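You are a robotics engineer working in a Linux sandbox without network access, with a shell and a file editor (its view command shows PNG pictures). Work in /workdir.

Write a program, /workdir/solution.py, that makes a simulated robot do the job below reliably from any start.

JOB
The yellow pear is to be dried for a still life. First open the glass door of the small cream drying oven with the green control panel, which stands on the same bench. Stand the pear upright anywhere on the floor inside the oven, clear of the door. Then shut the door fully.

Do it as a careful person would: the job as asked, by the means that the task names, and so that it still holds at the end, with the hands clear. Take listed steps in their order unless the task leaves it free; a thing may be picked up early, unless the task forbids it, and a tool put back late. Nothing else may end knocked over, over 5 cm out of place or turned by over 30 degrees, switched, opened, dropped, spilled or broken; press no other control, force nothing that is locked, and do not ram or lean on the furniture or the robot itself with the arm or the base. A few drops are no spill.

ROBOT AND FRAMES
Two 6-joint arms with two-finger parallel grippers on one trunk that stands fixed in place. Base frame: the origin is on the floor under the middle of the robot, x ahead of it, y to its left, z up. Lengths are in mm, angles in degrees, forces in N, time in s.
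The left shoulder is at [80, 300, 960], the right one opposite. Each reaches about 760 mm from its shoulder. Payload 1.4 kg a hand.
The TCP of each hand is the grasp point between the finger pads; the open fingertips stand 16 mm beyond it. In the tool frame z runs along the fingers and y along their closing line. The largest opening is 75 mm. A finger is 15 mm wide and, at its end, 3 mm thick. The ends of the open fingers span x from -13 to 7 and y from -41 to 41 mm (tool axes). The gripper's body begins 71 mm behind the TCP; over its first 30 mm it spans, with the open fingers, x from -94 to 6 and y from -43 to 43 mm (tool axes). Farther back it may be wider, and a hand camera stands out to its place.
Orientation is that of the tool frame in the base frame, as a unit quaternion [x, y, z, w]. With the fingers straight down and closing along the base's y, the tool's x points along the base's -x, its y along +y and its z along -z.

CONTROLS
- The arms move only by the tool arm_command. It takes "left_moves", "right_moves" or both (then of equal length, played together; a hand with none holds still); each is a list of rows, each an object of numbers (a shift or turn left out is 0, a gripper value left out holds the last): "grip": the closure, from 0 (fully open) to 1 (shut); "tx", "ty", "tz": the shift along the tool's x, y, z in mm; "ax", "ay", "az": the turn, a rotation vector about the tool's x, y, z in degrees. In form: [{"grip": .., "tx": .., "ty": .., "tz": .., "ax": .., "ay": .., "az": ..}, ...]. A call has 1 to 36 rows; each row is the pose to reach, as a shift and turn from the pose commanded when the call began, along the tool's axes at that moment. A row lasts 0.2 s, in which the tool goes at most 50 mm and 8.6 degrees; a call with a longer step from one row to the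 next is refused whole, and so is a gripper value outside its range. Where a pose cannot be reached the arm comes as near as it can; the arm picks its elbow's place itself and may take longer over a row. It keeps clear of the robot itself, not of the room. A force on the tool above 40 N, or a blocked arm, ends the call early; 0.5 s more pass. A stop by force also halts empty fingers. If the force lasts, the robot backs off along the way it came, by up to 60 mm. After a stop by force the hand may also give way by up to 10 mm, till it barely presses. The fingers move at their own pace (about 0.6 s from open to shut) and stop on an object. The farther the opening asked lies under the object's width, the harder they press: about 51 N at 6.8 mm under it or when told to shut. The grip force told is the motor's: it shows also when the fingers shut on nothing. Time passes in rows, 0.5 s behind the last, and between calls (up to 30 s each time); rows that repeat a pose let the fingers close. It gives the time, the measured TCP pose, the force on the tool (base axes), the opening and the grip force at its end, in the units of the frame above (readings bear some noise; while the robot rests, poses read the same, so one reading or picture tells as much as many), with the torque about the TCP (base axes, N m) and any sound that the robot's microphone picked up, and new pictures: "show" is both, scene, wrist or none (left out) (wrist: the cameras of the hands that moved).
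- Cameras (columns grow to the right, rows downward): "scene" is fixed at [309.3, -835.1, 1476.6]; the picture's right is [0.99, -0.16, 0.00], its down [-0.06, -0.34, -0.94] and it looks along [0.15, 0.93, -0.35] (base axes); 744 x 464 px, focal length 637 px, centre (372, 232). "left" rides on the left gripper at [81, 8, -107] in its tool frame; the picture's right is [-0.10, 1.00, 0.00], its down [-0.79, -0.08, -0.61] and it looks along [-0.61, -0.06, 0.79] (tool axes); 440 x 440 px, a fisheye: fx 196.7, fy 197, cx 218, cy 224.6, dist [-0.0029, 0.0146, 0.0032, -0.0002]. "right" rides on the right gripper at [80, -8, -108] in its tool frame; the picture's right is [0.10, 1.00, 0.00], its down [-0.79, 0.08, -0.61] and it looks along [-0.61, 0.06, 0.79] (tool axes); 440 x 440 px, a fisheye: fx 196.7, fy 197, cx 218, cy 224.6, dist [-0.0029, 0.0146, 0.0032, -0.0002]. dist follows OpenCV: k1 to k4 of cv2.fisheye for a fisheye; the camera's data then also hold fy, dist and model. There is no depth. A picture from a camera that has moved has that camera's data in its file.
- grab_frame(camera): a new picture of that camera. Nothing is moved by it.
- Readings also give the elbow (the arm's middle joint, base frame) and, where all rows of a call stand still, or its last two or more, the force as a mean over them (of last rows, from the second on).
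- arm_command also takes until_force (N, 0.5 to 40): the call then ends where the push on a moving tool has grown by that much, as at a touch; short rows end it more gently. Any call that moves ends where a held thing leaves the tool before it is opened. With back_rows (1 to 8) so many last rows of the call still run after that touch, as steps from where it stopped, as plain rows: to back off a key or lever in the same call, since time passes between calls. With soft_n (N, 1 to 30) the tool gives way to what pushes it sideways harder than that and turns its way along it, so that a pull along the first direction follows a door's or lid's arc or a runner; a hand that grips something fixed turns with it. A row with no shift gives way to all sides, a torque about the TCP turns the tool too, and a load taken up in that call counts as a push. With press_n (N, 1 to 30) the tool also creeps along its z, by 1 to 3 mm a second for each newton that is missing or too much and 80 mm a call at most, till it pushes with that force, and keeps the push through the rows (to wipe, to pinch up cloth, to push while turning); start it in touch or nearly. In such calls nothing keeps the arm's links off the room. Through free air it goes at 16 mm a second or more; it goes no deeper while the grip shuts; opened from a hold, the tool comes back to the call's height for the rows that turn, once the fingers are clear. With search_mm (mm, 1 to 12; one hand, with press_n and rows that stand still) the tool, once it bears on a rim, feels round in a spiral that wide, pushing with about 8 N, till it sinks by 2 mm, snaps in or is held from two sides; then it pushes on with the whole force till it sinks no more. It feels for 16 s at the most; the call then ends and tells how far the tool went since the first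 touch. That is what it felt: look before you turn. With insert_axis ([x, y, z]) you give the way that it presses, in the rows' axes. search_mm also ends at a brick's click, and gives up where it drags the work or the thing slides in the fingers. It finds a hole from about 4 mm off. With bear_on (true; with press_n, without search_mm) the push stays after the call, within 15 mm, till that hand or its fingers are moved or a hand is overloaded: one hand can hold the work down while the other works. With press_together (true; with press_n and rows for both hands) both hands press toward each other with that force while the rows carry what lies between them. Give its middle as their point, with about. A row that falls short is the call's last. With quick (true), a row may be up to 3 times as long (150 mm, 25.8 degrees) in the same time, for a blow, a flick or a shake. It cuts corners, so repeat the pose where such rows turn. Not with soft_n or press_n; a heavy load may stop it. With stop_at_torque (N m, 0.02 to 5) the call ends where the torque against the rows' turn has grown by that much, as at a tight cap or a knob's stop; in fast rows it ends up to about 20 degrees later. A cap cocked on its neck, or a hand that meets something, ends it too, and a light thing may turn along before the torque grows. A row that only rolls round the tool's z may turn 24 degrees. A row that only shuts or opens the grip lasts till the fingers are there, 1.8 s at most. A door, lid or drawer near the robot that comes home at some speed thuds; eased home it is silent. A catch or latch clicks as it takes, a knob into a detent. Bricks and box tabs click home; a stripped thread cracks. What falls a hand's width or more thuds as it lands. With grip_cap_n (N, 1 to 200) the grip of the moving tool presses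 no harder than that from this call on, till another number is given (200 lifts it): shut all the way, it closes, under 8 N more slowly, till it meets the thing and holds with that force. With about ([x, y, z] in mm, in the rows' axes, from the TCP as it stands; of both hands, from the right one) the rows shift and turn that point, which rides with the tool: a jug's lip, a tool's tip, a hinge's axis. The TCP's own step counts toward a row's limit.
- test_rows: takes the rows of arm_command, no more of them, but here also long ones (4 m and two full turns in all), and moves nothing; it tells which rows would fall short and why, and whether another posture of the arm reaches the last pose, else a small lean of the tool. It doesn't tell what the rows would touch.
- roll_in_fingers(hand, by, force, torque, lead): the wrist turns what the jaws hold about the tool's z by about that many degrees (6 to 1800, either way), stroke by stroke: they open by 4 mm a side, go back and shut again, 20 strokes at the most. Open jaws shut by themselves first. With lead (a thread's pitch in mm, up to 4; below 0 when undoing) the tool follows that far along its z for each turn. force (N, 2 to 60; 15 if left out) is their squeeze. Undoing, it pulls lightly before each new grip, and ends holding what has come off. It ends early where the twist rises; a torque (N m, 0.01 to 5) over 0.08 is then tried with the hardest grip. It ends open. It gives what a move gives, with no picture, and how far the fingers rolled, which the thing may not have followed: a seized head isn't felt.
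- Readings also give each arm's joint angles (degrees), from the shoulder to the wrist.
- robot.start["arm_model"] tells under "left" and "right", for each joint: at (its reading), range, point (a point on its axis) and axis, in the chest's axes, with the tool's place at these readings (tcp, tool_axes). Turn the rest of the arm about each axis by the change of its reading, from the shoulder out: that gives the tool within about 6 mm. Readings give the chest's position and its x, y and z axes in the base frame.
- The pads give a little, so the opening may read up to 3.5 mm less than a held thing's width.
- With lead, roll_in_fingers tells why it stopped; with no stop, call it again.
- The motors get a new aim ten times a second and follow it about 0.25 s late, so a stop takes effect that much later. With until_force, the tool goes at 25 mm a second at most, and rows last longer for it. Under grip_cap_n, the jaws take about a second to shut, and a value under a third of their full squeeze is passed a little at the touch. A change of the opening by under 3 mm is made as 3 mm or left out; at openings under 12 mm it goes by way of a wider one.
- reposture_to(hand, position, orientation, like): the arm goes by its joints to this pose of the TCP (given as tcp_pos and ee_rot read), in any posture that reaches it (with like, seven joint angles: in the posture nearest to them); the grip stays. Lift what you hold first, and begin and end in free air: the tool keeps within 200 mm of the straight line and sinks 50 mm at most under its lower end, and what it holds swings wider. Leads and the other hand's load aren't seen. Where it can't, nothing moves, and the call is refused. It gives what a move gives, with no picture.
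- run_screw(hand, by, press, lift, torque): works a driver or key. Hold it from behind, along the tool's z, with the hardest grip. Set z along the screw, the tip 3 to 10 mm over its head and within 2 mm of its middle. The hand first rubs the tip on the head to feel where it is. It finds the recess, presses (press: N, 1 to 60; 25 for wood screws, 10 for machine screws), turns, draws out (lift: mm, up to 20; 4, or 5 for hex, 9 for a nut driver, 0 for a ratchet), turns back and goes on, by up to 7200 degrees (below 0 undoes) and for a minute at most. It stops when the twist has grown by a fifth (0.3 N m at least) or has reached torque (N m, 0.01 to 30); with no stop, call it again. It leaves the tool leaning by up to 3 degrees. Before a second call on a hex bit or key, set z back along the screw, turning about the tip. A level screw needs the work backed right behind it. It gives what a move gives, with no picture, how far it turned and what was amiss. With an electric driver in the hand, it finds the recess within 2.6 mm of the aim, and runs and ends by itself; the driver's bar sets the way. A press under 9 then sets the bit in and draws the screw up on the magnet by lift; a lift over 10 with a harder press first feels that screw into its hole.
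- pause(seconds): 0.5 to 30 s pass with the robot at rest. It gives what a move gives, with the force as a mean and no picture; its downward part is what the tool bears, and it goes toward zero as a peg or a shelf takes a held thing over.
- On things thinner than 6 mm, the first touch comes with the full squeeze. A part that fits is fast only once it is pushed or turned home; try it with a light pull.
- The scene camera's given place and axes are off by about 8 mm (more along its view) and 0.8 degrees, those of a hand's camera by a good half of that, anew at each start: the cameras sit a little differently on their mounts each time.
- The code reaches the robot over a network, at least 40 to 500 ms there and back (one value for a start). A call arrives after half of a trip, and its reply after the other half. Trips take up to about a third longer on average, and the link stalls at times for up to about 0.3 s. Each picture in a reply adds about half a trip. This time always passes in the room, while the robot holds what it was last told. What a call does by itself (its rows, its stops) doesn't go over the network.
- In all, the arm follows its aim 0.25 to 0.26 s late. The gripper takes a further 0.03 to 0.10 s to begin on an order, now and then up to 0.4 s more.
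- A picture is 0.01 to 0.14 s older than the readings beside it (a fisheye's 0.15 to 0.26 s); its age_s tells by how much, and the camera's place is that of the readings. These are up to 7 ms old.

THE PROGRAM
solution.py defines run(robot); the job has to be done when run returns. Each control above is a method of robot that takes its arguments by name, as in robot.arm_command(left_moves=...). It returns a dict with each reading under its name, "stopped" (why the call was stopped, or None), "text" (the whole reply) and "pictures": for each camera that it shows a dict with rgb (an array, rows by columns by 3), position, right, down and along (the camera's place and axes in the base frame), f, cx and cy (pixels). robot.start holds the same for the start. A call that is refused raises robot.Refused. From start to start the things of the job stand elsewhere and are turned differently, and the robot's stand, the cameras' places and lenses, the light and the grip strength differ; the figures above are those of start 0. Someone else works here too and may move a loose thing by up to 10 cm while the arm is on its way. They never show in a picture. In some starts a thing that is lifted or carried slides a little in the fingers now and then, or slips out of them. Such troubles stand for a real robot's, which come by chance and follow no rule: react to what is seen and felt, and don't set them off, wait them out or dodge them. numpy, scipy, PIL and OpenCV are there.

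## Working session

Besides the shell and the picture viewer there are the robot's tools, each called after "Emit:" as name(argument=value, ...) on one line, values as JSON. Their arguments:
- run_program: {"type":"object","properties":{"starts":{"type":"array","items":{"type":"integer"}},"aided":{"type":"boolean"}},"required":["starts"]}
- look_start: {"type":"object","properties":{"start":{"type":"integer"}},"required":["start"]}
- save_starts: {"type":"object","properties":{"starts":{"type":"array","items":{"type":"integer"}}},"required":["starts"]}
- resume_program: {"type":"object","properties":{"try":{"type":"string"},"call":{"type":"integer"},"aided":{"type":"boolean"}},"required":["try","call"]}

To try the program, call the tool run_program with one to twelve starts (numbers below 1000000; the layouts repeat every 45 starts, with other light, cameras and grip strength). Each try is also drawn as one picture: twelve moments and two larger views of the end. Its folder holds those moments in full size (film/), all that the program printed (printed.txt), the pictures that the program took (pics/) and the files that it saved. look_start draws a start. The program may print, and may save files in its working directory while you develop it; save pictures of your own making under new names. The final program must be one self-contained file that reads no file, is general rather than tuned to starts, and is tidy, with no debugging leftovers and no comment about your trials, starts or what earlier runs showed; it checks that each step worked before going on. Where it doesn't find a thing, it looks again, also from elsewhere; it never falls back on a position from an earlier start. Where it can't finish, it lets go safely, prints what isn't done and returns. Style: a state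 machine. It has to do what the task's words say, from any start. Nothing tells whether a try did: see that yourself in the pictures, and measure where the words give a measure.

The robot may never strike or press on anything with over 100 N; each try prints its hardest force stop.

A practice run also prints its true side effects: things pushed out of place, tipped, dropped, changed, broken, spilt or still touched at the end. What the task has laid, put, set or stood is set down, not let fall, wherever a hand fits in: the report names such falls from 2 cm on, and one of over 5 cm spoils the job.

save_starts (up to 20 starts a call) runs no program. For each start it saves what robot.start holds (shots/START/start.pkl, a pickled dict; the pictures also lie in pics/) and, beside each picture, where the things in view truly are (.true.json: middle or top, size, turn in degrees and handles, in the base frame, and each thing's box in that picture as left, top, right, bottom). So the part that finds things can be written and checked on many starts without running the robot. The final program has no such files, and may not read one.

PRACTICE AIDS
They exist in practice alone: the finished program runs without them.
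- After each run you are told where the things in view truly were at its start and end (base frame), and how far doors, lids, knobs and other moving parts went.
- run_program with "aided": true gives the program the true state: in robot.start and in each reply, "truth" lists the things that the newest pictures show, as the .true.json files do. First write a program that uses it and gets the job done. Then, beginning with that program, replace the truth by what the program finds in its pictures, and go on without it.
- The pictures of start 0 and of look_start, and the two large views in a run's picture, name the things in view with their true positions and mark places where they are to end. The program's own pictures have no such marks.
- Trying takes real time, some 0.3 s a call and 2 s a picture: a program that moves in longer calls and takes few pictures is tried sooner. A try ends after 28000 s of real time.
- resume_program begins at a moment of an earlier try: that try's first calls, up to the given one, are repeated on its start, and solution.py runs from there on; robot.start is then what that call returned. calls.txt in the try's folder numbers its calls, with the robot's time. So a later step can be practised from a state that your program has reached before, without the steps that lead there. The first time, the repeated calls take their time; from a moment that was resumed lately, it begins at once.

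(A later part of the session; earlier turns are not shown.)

View /workdir/runs/028_start88/film.png

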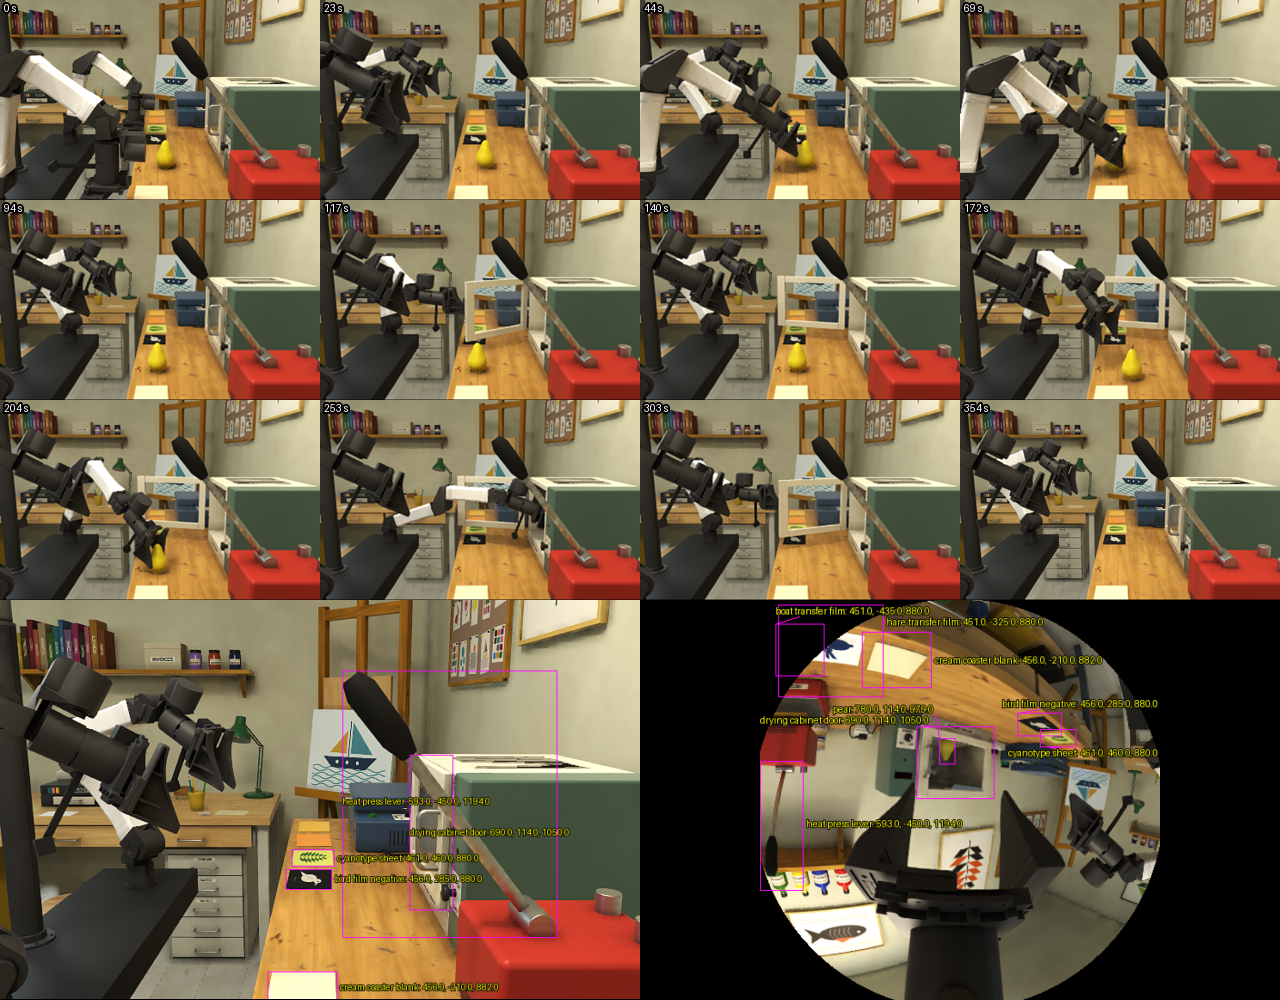

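```bash
cd /workdir; cat src/70_arm* src/80_job*
```

```text
# -------------------------------------------------------------------- moving

FAST, CAREFUL, SLOW, CREEPING, PRESSING = 36.0, 18.0, 7.0, 4.0, 2.5  # mm in a row of 0.2 s
JOINT_LEVER = np.array([6.0, 10, 6, 5, 0, 0])  # mm that a degree of each joint counts as
FRICTION_LAG = np.array([0.2, 0.55, 0.4, 0.5, 0.3, 0.25])  # degrees that each joint stops short
PEAR_SAG = np.array([0, 0.1, 0.1, 0.37, 0.37, 0.37])  # degrees that it gives, per mm/degree of lever


class Setback(Exception):
    """A step didn't work out; the program lets go, looks again and decides anew."""


class Arm:
    """Moves one hand through poses given in the oven's frame."""

    def __init__(self, robot, hand, calibration):
        self.robot, self.hand, self.calibration = robot, hand, calibration
        self.reply, self.heard, self.shut, self.loaded = robot.start, "", False, False
        self.aimed_joints, self.command = self.reading()
        self.rub, self.trim = np.zeros((2, 6))

    def reading(self):
        return tool_reading(self.reply, self.hand)

    def joints(self):
        return self.reading()[0] + self.calibration.offsets(self.hand)

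    def tool(self):
        return self.calibration.tool(self.hand, self.reading())

    def aimed_tool(self):
        return self.calibration.tool(self.hand, (self.aimed_joints, forward(self.hand, self.aimed_joints)))

    def opening(self):
        return self.reply[self.hand + "_gripper_width"]

    def synchronise(self):
        """Makes the pose that the arm stands in its commanded one, which rows count from."""
        here = self.reply
        self.aimed_joints, self.command = self.reading()
        self.rub, self.trim = np.zeros((2, 6))
        self.reply = self.robot.reposture_to(hand=self.hand, position=here[self.hand + "_tcp_pos"],
                                             orientation=here[self.hand + "_ee_rot"],
                                             like=here[self.hand + "_joint angles"])

    def send(self, commands, extra=(), **options):
        """Plays base-frame poses as rows; returns why the robot stopped on the way, if it did."""
        rows = [dict(zip(("tx", "ty", "tz", "ax", "ay", "az"), step.tolist()), **dict(extra))
                for step in difference(inverse(self.command) @ commands, np.eye(4))]
        self.reply = self.robot.arm_command(**{self.hand + "_moves": rows}, **options)
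        self.command, stopped = commands[-1], self.reply["stopped"]
        self.heard += self.reply.get("heard") or ""
        if stopped:
            self.synchronise()
        return stopped

    def follow(self, tools, speed, **options):
        """Goes through the poses, easing in and out and never turning a joint fast, so that the soft
        arm doesn't swing. Each joint's command leads by what friction and the pear's weight take away."""
        joints = solve_joints(self.hand, self.calibration.oven() @ tools) - self.calibration.offsets(self.hand)
        changes = np.diff(joints, axis=0, prepend=self.aimed_joints[None])
        leads = np.zeros(joints.shape) + self.trim
        for lead, change in zip(leads, changes):
            self.rub = (self.rub + 5 * change).clip(-FRICTION_LAG, FRICTION_LAG)
            lead += self.rub
        if self.loaded:
            heights = forward(self.hand, joints[:, None] + np.eye(7, 6))[..., 2, 3]
            leads += PEAR_SAG * (heights[:, :6] - heights[:, 6:])
        self.aimed_joints = joints[-1]
        commands = forward(self.hand, (joints + leads).clip(JOINT_LOW - 2, JOINT_HIGH + 2))
        commands = np.concatenate([self.command[None], commands])
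        steps = difference(commands[1:], commands[:-1])
        progress = np.r_[0, np.cumsum(np.maximum(extent(steps), abs(changes * JOINT_LEVER).max(1)) + 1e-6)]
        legs = int(progress[-1] / speed / 32) + 1
        rows = np.arange(1, int(progress[-1] / speed / legs) + 5)
        paces = np.minimum(rows, rows[::-1]).clip(0, 4)
        for leg in range(legs):
            shares = (leg + np.cumsum(paces) / paces.sum()) / legs
            at = np.interp(shares * progress[-1], progress, np.arange(len(commands)))
            index = at.astype(int).clip(0, len(steps) - 1)
            stopped = self.send(nudged(commands[index], steps[index] * (at - index)[:, None]), **options)
            if stopped:
                return stopped
        return None

    def go(self, tools, speed):
        stopped = self.follow(tools, speed)
        if stopped:
            raise Setback(f"the {self.hand} arm was {stopped}")

    def go_straight(self, goal, speed):
        self.go(straight(self.aimed_tool(), goal), speed)

    def settle(self, sideways):
        """Makes up for what the soft joints have fallen short, till the tool is within so many
        mm of its aim along the fingers' closing line and within 4 mm otherwise."""
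        goal, joints = self.aimed_tool(), self.aimed_joints
        for _ in range(3):
            miss = (inverse(goal) @ self.tool())[:3, 3]
            if abs(miss[1]) < sideways and norm(miss) < 4:
                return
            self.aimed_joints = self.reading()[0]
            self.trim = (self.trim + 0.8 * (joints - self.aimed_joints)).clip(-2, 2)
            self.go(goal[None], SLOW)

    def set_fingers(self, opening, force=200):
        self.shut = opening == 0
        self.send(np.repeat(self.command[None], 4, 0), {"grip": 1 - opening / FULL_OPENING}, grip_cap_n=force)

    def look(self):
        self.send(np.repeat(self.command[None], 2, 0), show="wrist")
        return View(self.reply, self.hand)


# ------------------------------------------------------------------- the job

OTHER = {"left": "right", "right": "left"}
PEAR_GRIP = 20  # N: enough to carry the pear, and gentle on it
BENCH_LIFT, OVEN_LIFT = 26.0, 18.0
LEAST_HOLD = 20.0  # the fingers stand wider apart than this while they hold any part of the pear
NARROWINGS, SLIDES = (0, 11, 31, 38), (0, 25, 44, 57)  # how far they close as it sinks between them
SMALL_SLIDE, MOST_SLIDE = 8.0, 24.0
FAR = 330.0  # views from farther off are too rough to grasp by
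MOST_STATES, MOST_SETBACKS = 90, 10


class Impossible(Exception):
    """The job can't be finished."""


class Job:
    """The state machine: each state is a method that returns the next state."""

    def __init__(self, robot):
        self.robot, self.calibration = robot, Calibration(robot.start)
        self.arms = {hand: Arm(robot, hand, self.calibration) for hand in MIRROR}
        self.oven_found, self.door, self.pressed_home = False, 0.0, True
        self.pear, self.sightings, self.views = None, [], {}
        self.held = self.as_gripped = self.grip_width = None
        self.busy = self.stroke = self.transfer = self.site = None
        for hand in MIRROR:
            self.calibration.see_fingers(View(robot.start, hand))

    def run(self):
        state, setbacks = self.find_oven, 0
        try:
            for _ in range(MOST_STATES):
                note('STATE', state.__name__, self.arms['left'].reply['clock'])
                try:
                    state = state()
                except (Setback, self.robot.Refused) as setback:
                    print(f"Setback in {state.__name__}: {setback}")
                    state, setbacks = self.recover, setbacks + 1
                if state is None:
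                    print("Done: the pear stands in the oven and the door is shut.")
                    return
                if setbacks > MOST_SETBACKS and not self.holds_pear():
                    break
            raise Impossible("too many tries have failed")
        except Impossible as reason:
            self.give_up(reason)

    # ---- looking and getting about

    def space(self, hand, **changes):
        other = self.arms[OTHER[hand]]
        spheres = np.concatenate(arm_spheres(other.hand, other.joints(), FULL_OPENING))
        return Space(hand, self.calibration.oven(), spheres, self.arms[hand].opening(),
                     self.door, self.pear, self.held)._replace(**changes)

    def spaces(self, **changes):
        return [self.space(hand, **changes) for hand in MIRROR]

    def lookout(self, hand, heading, slope=30):
        """The arm drawn in and raised, its camera facing this way."""
        tool = pose(turn("z", heading), ARM_FOOT[hand]) @ pose(pointing(0, slope), (230, 0, 160))
        return inverse(self.calibration.oven()) @ tool

    def travel(self, arm, goal, speed=FAST, headroom=200):
        """Goes to the goal through free air, by a tighter or higher way where there is no easy one."""
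        for margin, extra in ((22, 0), (12, 0), (6, 0), (12, 60), (6, 120)):
            way = self.space(arm.hand).route(arm.aimed_tool(), goal, headroom + extra, margin)
            if way is not None:
                arm.trim[:] = 0
                return arm.go(way, speed if margin > 20 else min(speed, CAREFUL))
        raise Setback(f"no free way for the {arm.hand} arm")

    def withdraw(self, arm):
        target = carry(self.calibration.oven(), (-100, -250, 0))
        goal = self.lookout(arm.hand, np.clip(bearing(target - ARM_FOOT[arm.hand]), -45, 45))
        if extent(difference(goal, arm.tool())) > 30:
            self.travel(arm, goal)
            arm.synchronise()

    def observe(self, arm):
        view = arm.look()
        note('observe', arm.hand, 'miss', difference(arm.tool(), arm.aimed_tool())[:3], 'corr', _correction(self, view))
        self.calibration.see_oven(view, self.door)
        return view

    def sight_pear(self, views):
        """The resting pear's pose from the nearest of the views that show it, or None.
        A view from afar only confirms the known pose, unless it clearly differs."""
        new = sorted(filter(None, (see_pear(self.calibration, view) for view in views)), key=Sighting.distance)
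        if not new:
            return None
        earlier = [old for old in self.sightings if norm(old.pear[:3, 3] - new[0].pear[:3, 3]) < 60]
        self.sightings = (new + earlier)[:4]
        pear, distance = agreed_pose(self.sightings), new[0].distance()
        note('sight', [(int(x.distance()), str(x.pear[:3, 3]), int(lean(x.pear))) for x in new], int(lean(pear)), int(bearing(pear[:3, 2])))
        if distance > FAR and self.pear is not None and displacement(pear, self.pear) < 0.06 * distance:
            return self.pear
        return pear

    def pear_is_in(self):
        return (self.pear is not None and lean(self.pear) < 15 and in_oven(self.pear[:3, 3])
                and self.pear[0, 3] > FRONT + PEAR_RADIUS + 2)

    def holds_pear(self):
        return self.held is not None and self.busy.opening() > LEAST_HOLD

    def feel_slide(self):
        """How far the held pear has sunk between the fingers; its pose in the hand follows that."""
        slide, tool = np.interp(self.grip_width - self.busy.opening(), NARROWINGS, SLIDES), self.busy.tool()
        self.held = inverse(tool) @ shifted(tool @ self.as_gripped, -slide * Z_AXIS)
        return slide

    # ---- states

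    def find_oven(self):
        """Raises both hands and turns their cameras till one of them sees the oven."""
        for arm in self.arms.values():
            raised = pose(pointing(0, 72), ARM_FOOT[arm.hand] + (235, 0, 45))
            arm.go(straight(arm.aimed_tool(), raised, self.lookout(arm.hand, 0)), FAST)
            arm.synchronise()
        for heading in (0, 40, -40):
            for arm in self.arms.values():
                if heading:
                    arm.go_straight(self.lookout(arm.hand, heading), FAST)
            self.oven_found = self.calibration.find_oven([arm.look() for arm in self.arms.values()])
            if self.oven_found:
                return self.survey
        raise Impossible("the oven wasn't found")

    def survey(self):
        """With both hands clear, sees how the door and the pear stand."""
        for arm in sorted(self.arms.values(), key=lambda arm: arm is not self.busy):
            self.withdraw(arm)
        self.busy = None
        self.views = {hand: self.observe(arm) for hand, arm in self.arms.items()}
        seen = see_door(self.calibration, self.views.values(), self.door)
        note('door seen', seen, 'expected', self.door)
        if seen is not None and abs(seen - self.door) > 3:
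            self.door, self.pressed_home = seen, False
        if self.pear_is_in() and self.door < 60:
            return self.decide
        pear = self.sight_pear(self.views.values())
        if pear is None:
            return self.search_pear
        self.pear = pear
        return self.decide

    def search_pear(self):
        """Looks round for the pear with each hand in turn."""
        for arm in self.arms.values():
            self.busy = arm
            for heading, slope in ((0, 55), (-45, 55), (45, 55), (-20, 15), (20, 15)):
                self.travel(arm, self.lookout(arm.hand, heading, slope))
                pear = self.sight_pear([self.observe(arm)])
                if pear is not None:
                    self.pear = pear
                    self.withdraw(arm)
                    return self.decide
            self.withdraw(arm)
        self.pear = None
        raise Impossible("the pear wasn't found")

    def decide(self):
        """Chooses the next step from how the door and the pear stand."""
        if self.pear_is_in():
            return None if self.pressed_home else self.plan_door(0)
        wanted = opening_needed(self.spaces(pear=None), self.door)
        if wanted is None:
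            raise Impossible("neither arm reaches into the oven")
        self.transfer = OVEN_SITE.transfer(self.spaces(door=wanted), self.pear, LEVEL_GRASPS)
        note('wanted', wanted, 'direct', self.transfer is not None)
        if self.transfer and wanted == self.door:
            return self.take_pear
        if self.transfer and clear_of_door(self.pear):
            return self.plan_door(wanted)
        self.transfer = bench_transfer(self.spaces(), wanted, self.pear)
        if self.transfer:
            return self.take_pear
        if self.door > 0 and clear_of_door(self.pear) and bench_transfer(self.spaces(door=0), wanted, self.pear):
            return self.plan_door(0)
        raise Impossible("no hand can take the pear where it is")

    def plan_door(self, goal):
        self.stroke = best_stroke(self.spaces(), self.door, goal)
        if self.stroke is None:
            raise Impossible("no hand can move the door from where it is")
        note('stroke', self.stroke.hand, self.stroke.angles[[0, -1]], round(self.stroke.cost, 2))
        return self.take_handle

    def take_handle(self):
        """Looks at the door from near by and grips its handle. The other hand's
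        camera makes sure that the pear hasn't been moved into the door's way."""
        arm = self.busy = self.arms[self.stroke.hand]
        arm.set_fingers(HANDLE_OPENING)
        for distance in HANDLE_STAND_OFF + np.array([0, 40, 20]):
            self.travel(arm, backed(self.stroke.tools[0], distance))
            view = arm.look()
            note('observe', arm.hand, 'corr', _correction(self, view))
            seen = self.door if self.calibration.see_oven(view, self.door) else None
            if self.door > 3:
                seen = see_door(self.calibration, [view], self.door, within=8, play=6)
            note('door near', seen, 'expected', self.door)
            if seen is not None:
                break
        else:
            self.calibration.doubt()
            raise Setback("the door doesn't show where it was")
        tools = door_pose(np.linspace(seen - self.door, 0, len(self.stroke.tools))) @ self.stroke.tools
        self.stroke, self.door = self.stroke._replace(tools=tools), seen
        arm.go_straight(tools[0], CAREFUL)
        arm.settle(3)
        arm.set_fingers(0)
        if not 5 < arm.opening() < 14:
            raise Setback("the fingers have missed the handle")
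        if not self.pear_is_in():
            watching = self.arms[OTHER[arm.hand]]
            then, now = (see_pear(self.calibration, view)
                         for view in (self.views[watching.hand], self.observe(watching)))
            if then and now and norm(then.pear[:3, 3] - now.pear[:3, 3]) > 30 and not clear_of_door(now.pear):
                raise Setback("the pear has been moved into the door's way")
        return self.swing_door

    def swing_door(self):
        """Leads the door along its arc, slowly near the catch; a door that is to be shut is pressed home."""
        arm, (_, angles, tools, _) = self.busy, self.stroke
        ajar, self.pressed_home, arm.heard = angles < 10, False, ""
        turning_point = np.flatnonzero(ajar != ajar[0])[:1]
        try:
            for part in np.split(np.arange(len(angles)), turning_point):
                arm.go(straight(arm.aimed_tool(), *tools[part]), SLOW if ajar[part[0]] else CAREFUL)
            for depth, force in ((14, 22), (26, 34)) if angles[-1] == 0 else ():
                arm.follow(straight(arm.aimed_tool(), shifted(tools[-1], depth * X_AXIS)), PRESSING, until_force=force)
                note('home', arm.tool()[:3, 3], arm.reply[arm.hand + '_ft_force'], arm.heard)
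                if "click" in arm.heard:
                    break
        finally:
            handle = carry(arm.tool(), -HANDLE_DEPTH * Z_AXIS)
            self.door = np.clip((bearing(HANDLE) - bearing(handle) + 90) % 360 - 90, 0, DOOR_STOP)
            note('door by hand', round(self.door, 1), handle, arm.reply[arm.hand + '_ft_force'], arm.opening(), arm.reply['stopped'])
        if arm.opening() < 5:
            raise Setback("the handle has slipped from the fingers")
        if angles[-1] == 0 and self.door < 2:
            self.door, self.pressed_home = 0.0, True
        return self.let_go

    def take_pear(self):
        """Comes up to the pear, looking again on the way, and grips it by the belly."""
        hand, pick, self.site = self.transfer
        arm = self.busy = self.arms[hand]
        arm.set_fingers(FULL_OPENING)
        distances = [distance for distance in (130, STAND_OFF)
                     if self.space(hand, touching="pear").leeway(backed(pick, distance)[None]) > LEAST_LEEWAY]
        for distance in distances or [STAND_OFF]:
            self.travel(arm, backed(pick, distance))
            expected, pear = self.pear, self.sight_pear([self.observe(arm)])
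            if pear is None:
                raise Setback("the pear isn't where it was")
            self.pear, pick = pear, pear @ inverse(expected) @ pick
            if displacement(pear, expected) > 25 or self.space(hand, pear=None).leeway(pick[None]) < 2:
                raise Setback("the pear is elsewhere than it was seen before")
        arm.go_straight(backed(pick, 36), CAREFUL)
        arm.settle(1.2)
        arm.go_straight(pick, SLOW)
        arm.settle(2)
        arm.set_fingers(0, PEAR_GRIP)
        self.sightings = []
        note('gripped', arm.opening(), arm.reply[hand + '_gripper_force'], (inverse(arm.tool()) @ self.pear)[:3, 3], lean(self.pear))
        if not 54 < arm.opening() < 70:
            raise Setback("the fingers have missed the pear's belly")
        self.held = self.as_gripped = inverse(arm.tool()) @ self.pear
        self.held[1, 3] = 0  # the fingers have centred it
        self.grip_width, self.pear, arm.loaded = arm.opening(), None, True
        return self.carry_pear

    def placing(self, arm):
        """Checks the grip and gives the tool's pose for setting the pear down, as it now sits in the fingers."""
        self.observe(arm)
        note('held', arm.opening(), round(self.feel_slide(), 1))
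        if self.feel_slide() > (MOST_SLIDE if self.site is REFUGE else SMALL_SLIDE):
            raise Setback("the pear is slipping")
        grasp = inverse(self.held)
        grasp = pose(turn("z", -bearing(np.cross(grasp[:3, 1], Z_AXIS)))) @ grasp
        tilts = np.array([0, -3, 3, -6, 6])
        tools, merits = self.site.placings(self.space(arm.hand), pose(turn("y", tilts)) @ grasp)
        if merits.max() < 0:
            raise Setback("the pear sits askew in the fingers")
        best = np.where(merits < 0, -np.inf, merits - 0.7 * abs(tilts)).argmax()
        note('placing', tools[best, :3, 3], tilts[best], merits.round())
        return tools[best]

    def carry_pear(self):
        """Lifts the pear a little and brings it to just above its place."""
        arm = self.busy
        pear = arm.tool() @ self.held
        arm.go_straight(shifted(arm.aimed_tool(), max(BENCH_LIFT - height(pear), 0) * Z_AXIS), SLOW)
        place = self.placing(arm)
        if self.site is OVEN_SITE:
            before = shifted(place, 20 * Z_AXIS - (place[0, 3] + 50) * place[:3, 2] * [1, 1, 0] / place[0, 2])
            self.travel(arm, before, CAREFUL, headroom=0)
            self.travel(arm, shifted(self.placing(arm), OVEN_LIFT * Z_AXIS), CAREFUL, headroom=0)
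        else:
            self.travel(arm, shifted(place, BENCH_LIFT * Z_AXIS), CAREFUL, headroom=20)
        return self.set_pear_down

    def set_pear_down(self):
        """Lowers the pear till the hand sinks no more, lets go and sees how it rests."""
        arm = self.busy
        place = self.placing(arm)
        arm.go_straight(shifted(place, 12 * Z_AXIS), SLOW)
        arm.settle(4)
        arm.go_straight(place, SLOW)
        note('down', difference(arm.tool(), place))
        arm.loaded = False
        arm.go_straight(place, CREEPING)
        note('unloaded', difference(arm.tool(), place))
        for _ in range(4):
            level = arm.tool()[2, 3]
            arm.go_straight(shifted(arm.aimed_tool(), -6 * Z_AXIS), CREEPING)
            note('lower', difference(arm.tool(), place))
            if level - arm.tool()[2, 3] < 3:
                break
        self.pear, self.held = arm.tool() @ self.held, None
        self.let_go()
        self.pear = self.sight_pear([self.observe(arm)])
        return self.survey

    def recover(self):
        """After a setback, a pear that is still firm in the fingers is first set down on the bench."""
        if not self.oven_found:
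            return self.find_oven
        if self.holds_pear() and self.feel_slide() < MOST_SLIDE and self.site is not REFUGE:
            self.site = REFUGE
            return self.carry_pear
        return self.let_go

    def let_go(self):
        """Frees the hand that has been at work and draws it back a little.
        A pear that still hangs in the fingers is lowered first."""
        arm = self.busy
        if arm is None:
            return self.survey
        arm.loaded = False
        if self.holds_pear():
            self.feel_slide()
            drop = max(height(arm.tool() @ self.held), 0) + 2
            arm.follow(straight(arm.tool(), shifted(arm.tool(), -drop * Z_AXIS)), SLOW, until_force=15)
        self.held = None
        if arm.shut:
            at_handle = norm(arm.tool()[:3, 3] - carry(door_pose(self.door), HANDLE)) < 50
            arm.follow(arm.tool()[None], SLOW)
            arm.set_fingers(HANDLE_OPENING if at_handle else FULL_OPENING)
        back = backed(arm.aimed_tool(), STAND_OFF)
        if self.space(arm.hand).leeway(back[None]) > 0:
            arm.go_straight(back, SLOW * 1.5)
        return self.survey

    def give_up(self, reason):
        """Lets go safely and tells what isn't done."""
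        try:
            self.let_go()
            if self.busy is not None:
                self.withdraw(self.busy)
        except (Setback, self.robot.Refused) as setback:
            print(f"The hand couldn't be drawn back: {setback}")
        undone = ["the pear doesn't stand in the oven"] * (not self.pear_is_in())
        undone += ["the door isn't shut"] * (not self.pressed_home)
        print(f"Not done, as {reason}: {' and '.join(undone) or 'the end state is unchecked'}.")


def run(robot):
    Job(robot).run()
```

View /workdir/runs/028_start87/film.png

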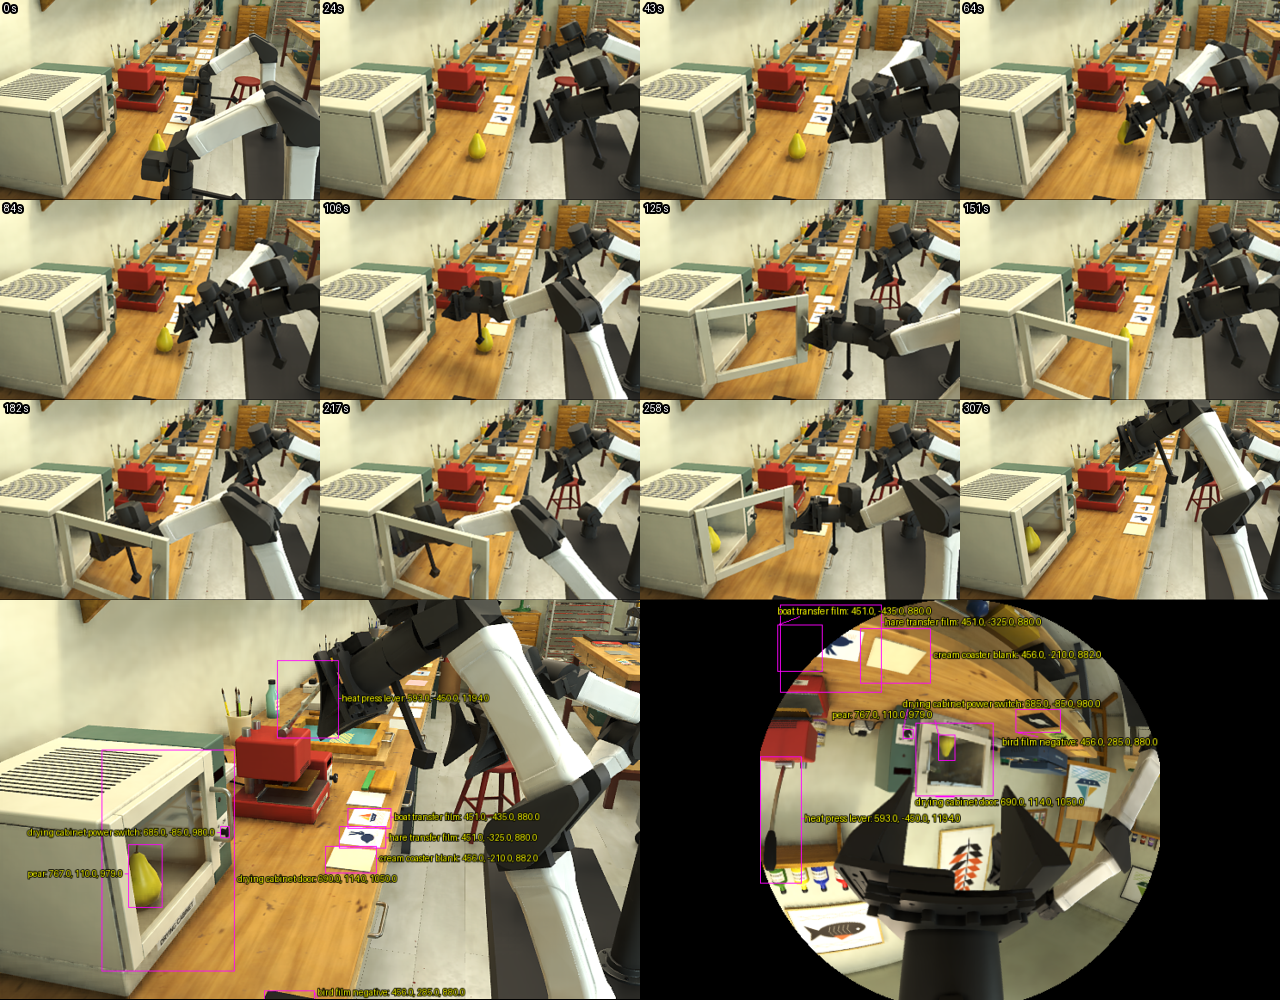

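```bash
cd /workdir; cat runs/028_start87/calls.txt | sed -n 60,200p | tr '\n' ';'; echo; ls runs/028_start87/pics | grep png | tr '\n' ' '; echo; cat dev/n.sh; cat dev/build.py
```

```text
60 169.3 s arm_command;61 171.7 s arm_command;62 174.9 s arm_command;63 176.3 s arm_command;64 182.0 s arm_command;65 183.3 s arm_command;66 189.5 s arm_command;67 191.3 s arm_command;68 193.8 s arm_command;69 195.6 s arm_command;70 197.5 s arm_command;71 200.1 s arm_command;72 202.1 s arm_command;73 205.0 s arm_command;74 207.2 s arm_command;75 209.6 s arm_command;76 211.6 s arm_command;77 216.6 s arm_command;78 217.7 s arm_command;79 224.7 s arm_command;80 225.6 s reposture_to;81 226.8 s arm_command;82 228.3 s arm_command;83 233.0 s arm_command;84 238.4 s arm_command;85 239.5 s arm_command;86 242.9 s arm_command;87 244.7 s arm_command;88 246.5 s arm_command;89 252.4 s arm_command;90 258.4 s arm_command;91 264.4 s arm_command;92 270.7 s arm_command;93 276.6 s arm_command;94 282.6 s arm_command;95 285.0 s arm_command;96 286.7 s arm_command;97 291.3 s arm_command;98 298.9 s arm_command;99 300.1 s reposture_to;100 302.4 s arm_command;101 303.6 s reposture_to;102 304.8 s arm_command;103 306.3 s arm_command;
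000_left.png 000_right.png 000_scene.png 007_left.png 008_right.png 014_left.png 016_right.png 020_right.png 023_right.png 031_right.png 034_right.png 045_right.png 049_left.png 050_right.png 055_left.png 059_right.png 071_left.png 072_right.png 077_left.png 079_left.png 085_left.png 088_left.png 090_left.png 104_left.png 107_left.png 108_right.png 112_left.png 133_left.png 134_right.png 
#!/bin/bash
# brief notes of a run
f=$(ls -d /workdir/runs/*$1 | tail -1)/notes.txt
grep -vE "${2:-observe|STATE (decide|survey|let_go)}" $f | sed 's/  */ /g; s/\[ /[/g' | cut -c1-${3:-170}
import sys,glob,re
mode=sys.argv[1] if len(sys.argv)>1 else 'dev'
src=''.join(open(f).read() for f in sorted(glob.glob('/workdir/src/*.py')))
if mode=='final':
    src=re.sub(r'(?m)^ *note\(.*\n','',src)
else:
    for extra in sys.argv[2:]: src+='\n\n'+open(extra).read()
    src+=open('/workdir/dev/wrap.py').read()
compile(src,'solution.py','exec')
open('/workdir/solution.py','w').write(src)
print(len(src.splitlines()),'lines')
```

```bash
cd /workdir; cp solution.py dev/final_a_check.py; cmp solution.py dev/final_a.py; cat > solution.py <<'E'
def run(robot):
    print(robot.start["text"])
    r = robot.grab_frame(camera="scene")
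E
cat src/50_room.py
```

```text
# ------------------------------------------------------------- keeping clear

# Spheres (x, y, z, radius) that cover the robot's parts, each in its link's frame.
FINGER_SPHERES = np.array([(0.5, 1, 11, 5), (0, 3, -3, 6), (-13, 3, -3, 6), (-2, 5, -20, 8), (-24, 5, -20, 8),
                           (-4, 9, -40, 11), (-35, 8, -40, 11), (-6, 12, -58, 13), (-45, 10, -56, 13),
                           (-80, 8, -58, 13)], float)
HAND_SPHERES = np.array([(x, y, -89, 21) for x in (-75, -44, -13) for y in (-32, 0, 32)]
                        + [(-44, 0, z, 35) for z in (-125, -160, -195)]
                        + [(x, 0, -117, 10) for x in (5, 25, 45, 65)], float)
CAMERA_SPHERE = np.array([88.0, -8, -116, 18])
WRIST_SPHERES = np.array([(0, 0, 0, 38), (-62, 0, 70, 42), (-30, 0, 35, 35)], float)
FOREARM_SPHERES = np.array([(0, 0, 0, 48), (-60, 0, 0, 88)] + [(-60, 0, z, 41) for z in range(80, 245, 40)], float)
UPPER_SPHERES = np.array([(0, 0, z, 42) for z in range(20, 264, 50)], float)

# Boxes (low corner, high corner): in the oven's frame, the door's and the base frame.
BENCH_BOXES = np.array([
    [(BENCH_EDGE, -2000, -70), (600, 2000, 0)],
    [(BENCH_EDGE - 25, -2000, -900), (600, 2000, -70)],                          # drawers
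    [(FRONT, OVEN_RIGHT, 0), (316, OVEN_LEFT, FLOOR)],
    [(FRONT, OVEN_RIGHT, CEILING), (316, OVEN_LEFT, OVEN_HEIGHT)],
    [(FRONT, CHAMBER_LEFT, 0), (316, OVEN_LEFT, OVEN_HEIGHT)],
    [(FRONT, OVEN_RIGHT, 0), (316, CHAMBER_RIGHT, OVEN_HEIGHT)],
    [(CHAMBER_BACK, OVEN_RIGHT, 0), (316, OVEN_LEFT, OVEN_HEIGHT)],
    [(-10, -395, 65), (FRONT, -335, 200)],                                       # controls
    [(-150, 230, 0), (400, 700, 150)],                                           # neighbours on the bench
    [(-200, -1000, 0), (400, -630, 450)]])
DOOR_BOXES = np.array([[(0, -DOOR_WIDTH, DOOR_BOTTOM), (DOOR_THICKNESS, 0, DOOR_TOP)],
                       [(-41, -301, 118), (-31, -291, 222)],                     # the handle and its posts
                       [(-41, -301, 118), (0, -291, 132)], [(-41, -301, 208), (0, -291, 222)]])
TRUNK_BOXES = np.array([[(-70, -480, 0), (180, 480, 900)], [(-65, -40, 0), (15, 40, 1900)]], float)


def placed(frame, spheres):
    points = carry(frame, spheres[:, :3])
    return np.concatenate([points, np.broadcast_to(spheres[:, 3:], points.shape[:-1] + (1,))], -1)


def box_gaps(spheres, frame, boxes):
    """The distance of each sphere from the nearest box."""
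    points = carry(inverse(frame), spheres[..., :3]).astype(np.float32)
    gaps = []
    for low, high in boxes.astype(np.float32):
        x, y, z = (np.maximum(low[k] - points[..., k], points[..., k] - high[k]) for k in range(3))
        outside = np.sqrt(np.maximum(x, 0) ** 2 + np.maximum(y, 0) ** 2 + np.maximum(z, 0) ** 2)
        gaps.append(outside + np.minimum(np.maximum(np.maximum(x, y), z), 0))
    return np.min(gaps, 0) - spheres[..., 3]


def sphere_gaps(spheres, others):
    """The distance of each sphere from the nearest of the others."""
    return np.min([norm(spheres[..., :3] - other[..., None, :3]) - other[..., None, 3]
                   for other in np.moveaxis(others, -2, 0)], 0) - spheres[..., 3]


def arm_spheres(hand, joints, opening):
    """The spheres of the fingers, the hand, the forearm and the upper arm, in the base frame."""
    upper, fore, wrist, tool = link_frames(hand, joints)
    finger = FINGER_SPHERES + [0, opening / 2, 0, 0]
    body = np.vstack([HAND_SPHERES, CAMERA_SPHERE * [1, MIRROR[hand], 1, 1]])
    return (placed(tool, np.vstack([finger, finger * [1, -1, 1, 1]])),
            np.concatenate([placed(tool, body), placed(wrist, WRIST_SPHERES)], -2),
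            placed(fore, FOREARM_SPHERES), placed(upper, UPPER_SPHERES))


class Space(NamedTuple):
    """What one arm has to keep clear of. Its fingers may be meant to touch the
    "door" or the "pear"; held is the pear's pose in the tool frame."""

    hand: str
    oven: np.ndarray
    other_arm: np.ndarray
    opening: float
    door: float
    pear: np.ndarray = None
    held: np.ndarray = None
    touching: str = ""

    def joints(self, tools):
        return solve_joints(self.hand, self.oven @ tools)

    def leeway(self, tools):
        """For each tool pose, the least gap in mm, with the room left in the joints counted as a gap."""
        joints = self.joints(tools)
        spare_reach = 516 * (1 - np.cos(np.radians(joints[:, 2] - STRETCHED_ELBOW) / 2))
        leeway = np.minimum(10 + 5 * np.minimum(joints - JOINT_LOW, JOINT_HIGH - joints).min(-1), 2 * spare_reach)
        valid = leeway > 0
        if valid.any():
            door = np.broadcast_to(self.door, valid.shape)[valid]
            leeway[valid] = np.minimum(leeway[valid], self.gaps(joints[valid], door))
        return leeway

    def gaps(self, joints, door):
        fingers, hand, forearm, upper_arm = arm_spheres(self.hand, joints, self.opening)
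        parts = [fingers, hand, forearm]
        if self.held is not None:
            parts.append(placed(forward(self.hand, joints) @ self.held, PEAR_SPHERES))
        moving, count = np.concatenate(parts, -2), fingers.shape[-2]
        everything = np.concatenate([moving, upper_arm], -2)
        from_door = box_gaps(everything, self.oven @ door_pose(door), DOOR_BOXES)
        if self.touching == "door":
            from_door[:, :count] += np.tile((FINGER_SPHERES[:, 2] + 20).clip(0, 25), 2)
        gaps = [from_door, box_gaps(everything, self.oven, BENCH_BOXES),
                box_gaps(moving, np.eye(4), TRUNK_BOXES) - 10,
                sphere_gaps(moving, self.other_arm) - 20, sphere_gaps(hand, upper_arm) - 10]
        if self.held is not None:
            gaps.append(carry(inverse(self.oven), parts[-1][..., :3])[..., :1, 0] - BENCH_EDGE - 15)  # over the bench
        if self.pear is not None:
            near = moving[:, count:] if self.touching == "pear" else moving
            gaps.append(sphere_gaps(near, placed(self.oven @ self.pear, PEAR_SPHERES)))
        return np.concatenate(gaps, -1).min(-1)

    def route(self, start, goal, headroom=200, margin=22):
        """Tool poses from start to goal through free air, or None. The way keeps the
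        margin where the ends allow it, and rises over them by the headroom at most."""
        direct = straight(start, goal)
        ends = direct[[0, -1]]
        at_ends = self.leeway(ends) - 1.5

        def free(tools):
            away = norm(tools[:, None, :3, 3] - ends[:, :3, 3])
            return self.leeway(tools) >= np.minimum(margin, (at_ends + 0.1 * away).min(1))

        def passable(tools):
            return (abs(np.diff(self.joints(tools), axis=0)) < 12).all() and free(tools).all()

        if passable(direct):
            return direct
        random = np.random.default_rng(0)
        by_joints = inverse(self.oven) @ forward(self.hand, np.linspace(*self.joints(ends), len(direct)))
        along = (random.uniform(-0.3, 1.3, 1500).clip(0, 1) * (len(direct) - 1)).astype(int)
        steps = random.normal(0, [150, 150, 130, 0, 0, 35], (1500, 6)) * random.uniform(0.1, 1, (1500, 1))
        vias = nudged(np.array([direct, by_joints])[np.arange(1500) % 2, along], steps)
        vias[:, 2, 3] = vias[:, 2, 3].clip(ends[:, 2, 3].min(), ends[:, 2, 3].max() + headroom)
        nodes = np.concatenate([ends, vias[free(vias)][:160]])
        costs = np.array([extent(difference(nodes, node)) + 50 for node in nodes])
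        checked = set()
        for _ in range(900):
            distances, previous = dijkstra(costs, indices=1, return_predecessors=True)
            if np.isinf(distances[0]):
                break
            chain = [0]
            while chain[-1] != 1:
                chain.append(previous[chain[-1]])
            for a, b in set(zip(chain, chain[1:])) - checked:
                if not passable(straight(nodes[a], nodes[b])):
                    costs[a, b] = costs[b, a] = 0
                    break
                checked.add((a, b))
            else:
                return straight(*nodes[chain])
        return None
```

Emit:
resume_program(try="028_start87", call=98)

```text
start 87: the program ran to its end; ended at 299 s after 1 calls; force stops 0; side effects: none; picture: runs/029_start87/film.png
truly, at the start (base frame, mm): drying cabinet door middle [690.0, 114.0, 1050.0], turned to 0.0 degrees (shut 0.0, open 115.0); pear middle [487.0, 2.0, 928.0], turned -162.0 degrees; hare transfer film middle [451.0, -325.0, 880.0], turned -90.0 degrees; bird film negative middle [456.0, 285.0, 880.0], turned -91.0 degrees; cream coaster blank middle [456.0, -210.0, 882.0], turned -90.0 degrees; boat transfer film middle [451.0, -435.0, 880.0], turned -90.0 degrees; cyanotype sheet middle [461.0, 460.0, 880.0], turned -90.0 degrees; white coaster blank middle [478.0, -548.0, 882.0], turned 0.0 degrees; plate bench left drawer middle [609.0, -158.0, 760.0], slid to 0.0 (shut 0.0, open 360.0); orange polymer plate middle [461.0, 640.0, 881.0], turned -88.0 degrees; heat press die middle [656.0, -450.0, 964.0], slid to 0.0 (shut 0.0, open 24.0); heat press power switch middle [576.0, -588.0, 920.0], turned to 0.0 degrees (shut 0.0, open 90.0); screen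 squeegee middle [458.0, -670.0, 891.0], turned -90.0 degrees; plate bench far left drawer middle [609.0, 527.0, 760.0], slid to 0.0 (shut 0.0, open 360.0); exposure unit start button middle [626.0, 550.0, 975.0], slid to -0.0 (shut 0.0, open 4.0); heat press middle [689.0, -492.0, 990.0], turned -90.0 degrees
truly, at the end (base frame, mm): drying cabinet door middle [690.0, 114.0, 1050.0], turned to 0.0 degrees (shut 0.0, open 115.0); pear middle [767.0, 110.0, 979.0], turned -147.0 degrees; cream coaster blank middle [456.0, -210.0, 882.0], turned -90.0 degrees; hare transfer film middle [451.0, -325.0, 880.0], turned -90.0 degrees; boat transfer film middle [451.0, -435.0, 880.0], turned -90.0 degrees; drying cabinet power switch middle [685.0, -85.0, 980.0], turned to 0.0 degrees (shut 0.0, open 90.0); bird film negative middle [456.0, 285.0, 880.0], turned -91.0 degrees; heat press lever middle [593.0, -450.0, 1194.0], turned to -0.0 degrees (shut 0.0, open 42.0)
truly, parts that move: drying cabinet door turns from 0 (shut) to 115 (open) degrees: 0 at the start, 0 to 102.9 on the way, 0 at the end; plate bench left drawer slides from 0 (shut) to 360 (open) mm: 0 at the start, 0 to 0 on the way, 0 at the end; heat press die slides from 0 (shut) to 24 (open) mm: 0 at the start, 0 to 0 on the way, 0 at the end; heat press power switch turns from 0 (shut) to 90 (open) degrees: 0 at the start, 0 to 0 on the way, 0 at the end; plate bench far left drawer slides from 0 (shut) to 360 (open) mm: 0 at the start, 0 to 0 on the way, 0 at the end; exposure unit start button slides from 0 (shut) to 4 (open) mm: -0 at the start, -0 to -0 on the way, -0 at the end; drying cabinet power switch turns from 0 (shut) to 90 (open) degrees: 0 at the start, 0 to 0 on the way, 0 at the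 end; heat press lever turns from 0 (shut) to 42 (open) degrees: -0 at the start, -0 to -0 on the way, -0 at the end
clock: 298.9
left_tcp_pos: [435.4, 94.7, 1257.8]
left_ee_rot: [0.196, 0.85, -0.114, 0.475]
left_ft_force: [-1.4, -0.5, -1.3]
left_wrist_torque: [0.04, 0.08, 0.01]
left_gripper_width: 36.4
left_gripper_force: 0.1
left_joint angles: [29.4, 32.1, 0.0, 1.6, 87.8, 92.4, 2.0]
left_elbow: [199.1, 221.0, 1184.1]
right_tcp_pos: [252.1, -181.4, 1125.6]
right_ee_rot: [-0.237, 0.831, 0.13, 0.487]
right_ft_force: [0.3, 1.0, 0.0]
right_wrist_torque: [0.0, -0.02, 0.0]
right_gripper_width: 74.8
right_gripper_force: 0.1
right_joint angles: [33.0, -46.4, 0.0, 116.4, 49.6, 91.7, 0.0]
right_elbow: [-83.9, -392.8, 1142.1]
left joints allow a turn about the tool's z of: [10.0, -10.0]
chest position: [-0.1, -0.3, 959.9]
chest axes: [[1.0, 0.0, 0.0], [0.0, 1.0, 0.0], [0.0, 0.0, 1.0]]
stops so far: 1
stopped in row 32 (left hand): the arm was blocked; the commanded pose is now the measured one
```

Emit:
resume_program(try="028_start87", call=97)

```text
start 87: the program ran to its end; ended at 292 s after 1 calls; force stops 0; side effects: none; picture: runs/030_start87/film.png
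truly, at the start (base frame, mm): drying cabinet door middle [690.0, 114.0, 1050.0], turned to 0.0 degrees (shut 0.0, open 115.0); pear middle [487.0, 2.0, 928.0], turned -162.0 degrees; hare transfer film middle [451.0, -325.0, 880.0], turned -90.0 degrees; bird film negative middle [456.0, 285.0, 880.0], turned -91.0 degrees; cream coaster blank middle [456.0, -210.0, 882.0], turned -90.0 degrees; boat transfer film middle [451.0, -435.0, 880.0], turned -90.0 degrees; cyanotype sheet middle [461.0, 460.0, 880.0], turned -90.0 degrees; white coaster blank middle [478.0, -548.0, 882.0], turned 0.0 degrees; plate bench left drawer middle [609.0, -158.0, 760.0], slid to 0.0 (shut 0.0, open 360.0); orange polymer plate middle [461.0, 640.0, 881.0], turned -88.0 degrees; heat press die middle [656.0, -450.0, 964.0], slid to 0.0 (shut 0.0, open 24.0); heat press power switch middle [576.0, -588.0, 920.0], turned to 0.0 degrees (shut 0.0, open 90.0); screen squeegee middle [458.0, -670.0, 891.0], turned -90.0 degrees; plate bench far left drawer middle [609.0, 527.0, 760.0], slid to 0.0 (shut 0.0, open 360.0); exposure unit start button middle [626.0, 550.0, 975.0], slid to -0.0 (shut 0.0, open 4.0); heat press middle [689.0, -492.0, 990.0], turned -90.0 degrees
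truly, at the end (base frame, mm): drying cabinet door middle [690.0, 114.0, 1050.0], turned to 0.0 degrees (shut 0.0, open 115.0); pear middle [767.0, 110.0, 979.0], turned -147.0 degrees; drying cabinet power switch middle [685.0, -85.0, 980.0], turned to 0.0 degrees (shut 0.0, open 90.0); drying cabinet middle [850.0, 75.0, 1025.0], turned -90.0 degrees; cream coaster blank middle [456.0, -210.0, 882.0], turned -90.0 degrees; plate bench left drawer middle [609.0, -158.0, 760.0], slid to 0.0 (shut 0.0, open 360.0); hare transfer film middle [451.0, -325.0, 880.0], turned -90.0 degrees; bird film negative middle [456.0, 285.0, 880.0], turned -91.0 degrees; drying cabinet fan middle [971.0, 120.0, 1060.0], turned to 0.0 degrees (shut 0.0, open 360.0); boat transfer film middle [451.0, -435.0, 880.0], turned -90.0 degrees; drying cabinet cord middle [950.0, -217.0, 904.0]; heat press die middle [656.0, -450.0, 964.0], slid to 0.0 (shut 0.0, open 24.0); heat press lever middle [593.0, -450.0, 1194.0], turned to -0.0 degrees (shut 0.0, open 42.0); drying cabinet plug middle [986.0, -210.0, 923.0], turned 0.0 degrees
truly, parts that move: drying cabinet door turns from 0 (shut) to 115 (open) degrees: 0 at the start, 0 to 102.9 on the way, 0 at the end; plate bench left drawer slides from 0 (shut) to 360 (open) mm: 0 at the start, 0 to 0 on the way, 0 at the end; heat press die slides from 0 (shut) to 24 (open) mm: 0 at the start, 0 to 0 on the way, 0 at the end; heat press power switch turns from 0 (shut) to 90 (open) degrees: 0 at the start, 0 to 0 on the way, 0 at the end; plate bench far left drawer slides from 0 (shut) to 360 (open) mm: 0 at the start, 0 to 0 on the way, 0 at the end; exposure unit start button slides from 0 (shut) to 4 (open) mm: -0 at the start, -0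 to -0 on the way, -0 at the end; drying cabinet power switch turns from 0 (shut) to 90 (open) degrees: 0 at the start, 0 to 0 on the way, 0 at the end; heat press lever turns from 0 (shut) to 42 (open) degrees: -0 at the start, -0 to -0 on the way, -0 at the end
clock: 291.3
left_tcp_pos: [602.4, -46.1, 1055.1]
left_ee_rot: [-0.187, 0.715, 0.132, 0.66]
left_ft_force: [3.8, -5.5, 2.4]
left_wrist_torque: [-0.01, 0.04, -0.08]
left_gripper_width: 36.4
left_gripper_force: 0.1
left_joint angles: [46.3, 75.5, 0.0, 2.3, 29.2, 161.5, 19.6]
left_elbow: [250.1, 101.0, 1026.1]
right_tcp_pos: [252.0, -181.2, 1125.7]
right_ee_rot: [-0.238, 0.83, 0.131, 0.487]
right_ft_force: [0.5, 0.8, -0.2]
right_wrist_torque: [0.0, -0.02, 0.01]
right_gripper_width: 74.8
right_gripper_force: 0.1
right_joint angles: [33.0, -46.4, 0.0, 116.4, 49.6, 91.7, 0.0]
right_elbow: [-83.9, -392.8, 1142.1]
left joints allow a turn about the tool's z of: [30.0, -100.0]
chest position: [-0.1, -0.3, 959.9]
chest axes: [[1.0, 0.0, 0.0], [0.0, 1.0, 0.0], [0.0, 0.0, 1.0]]
```

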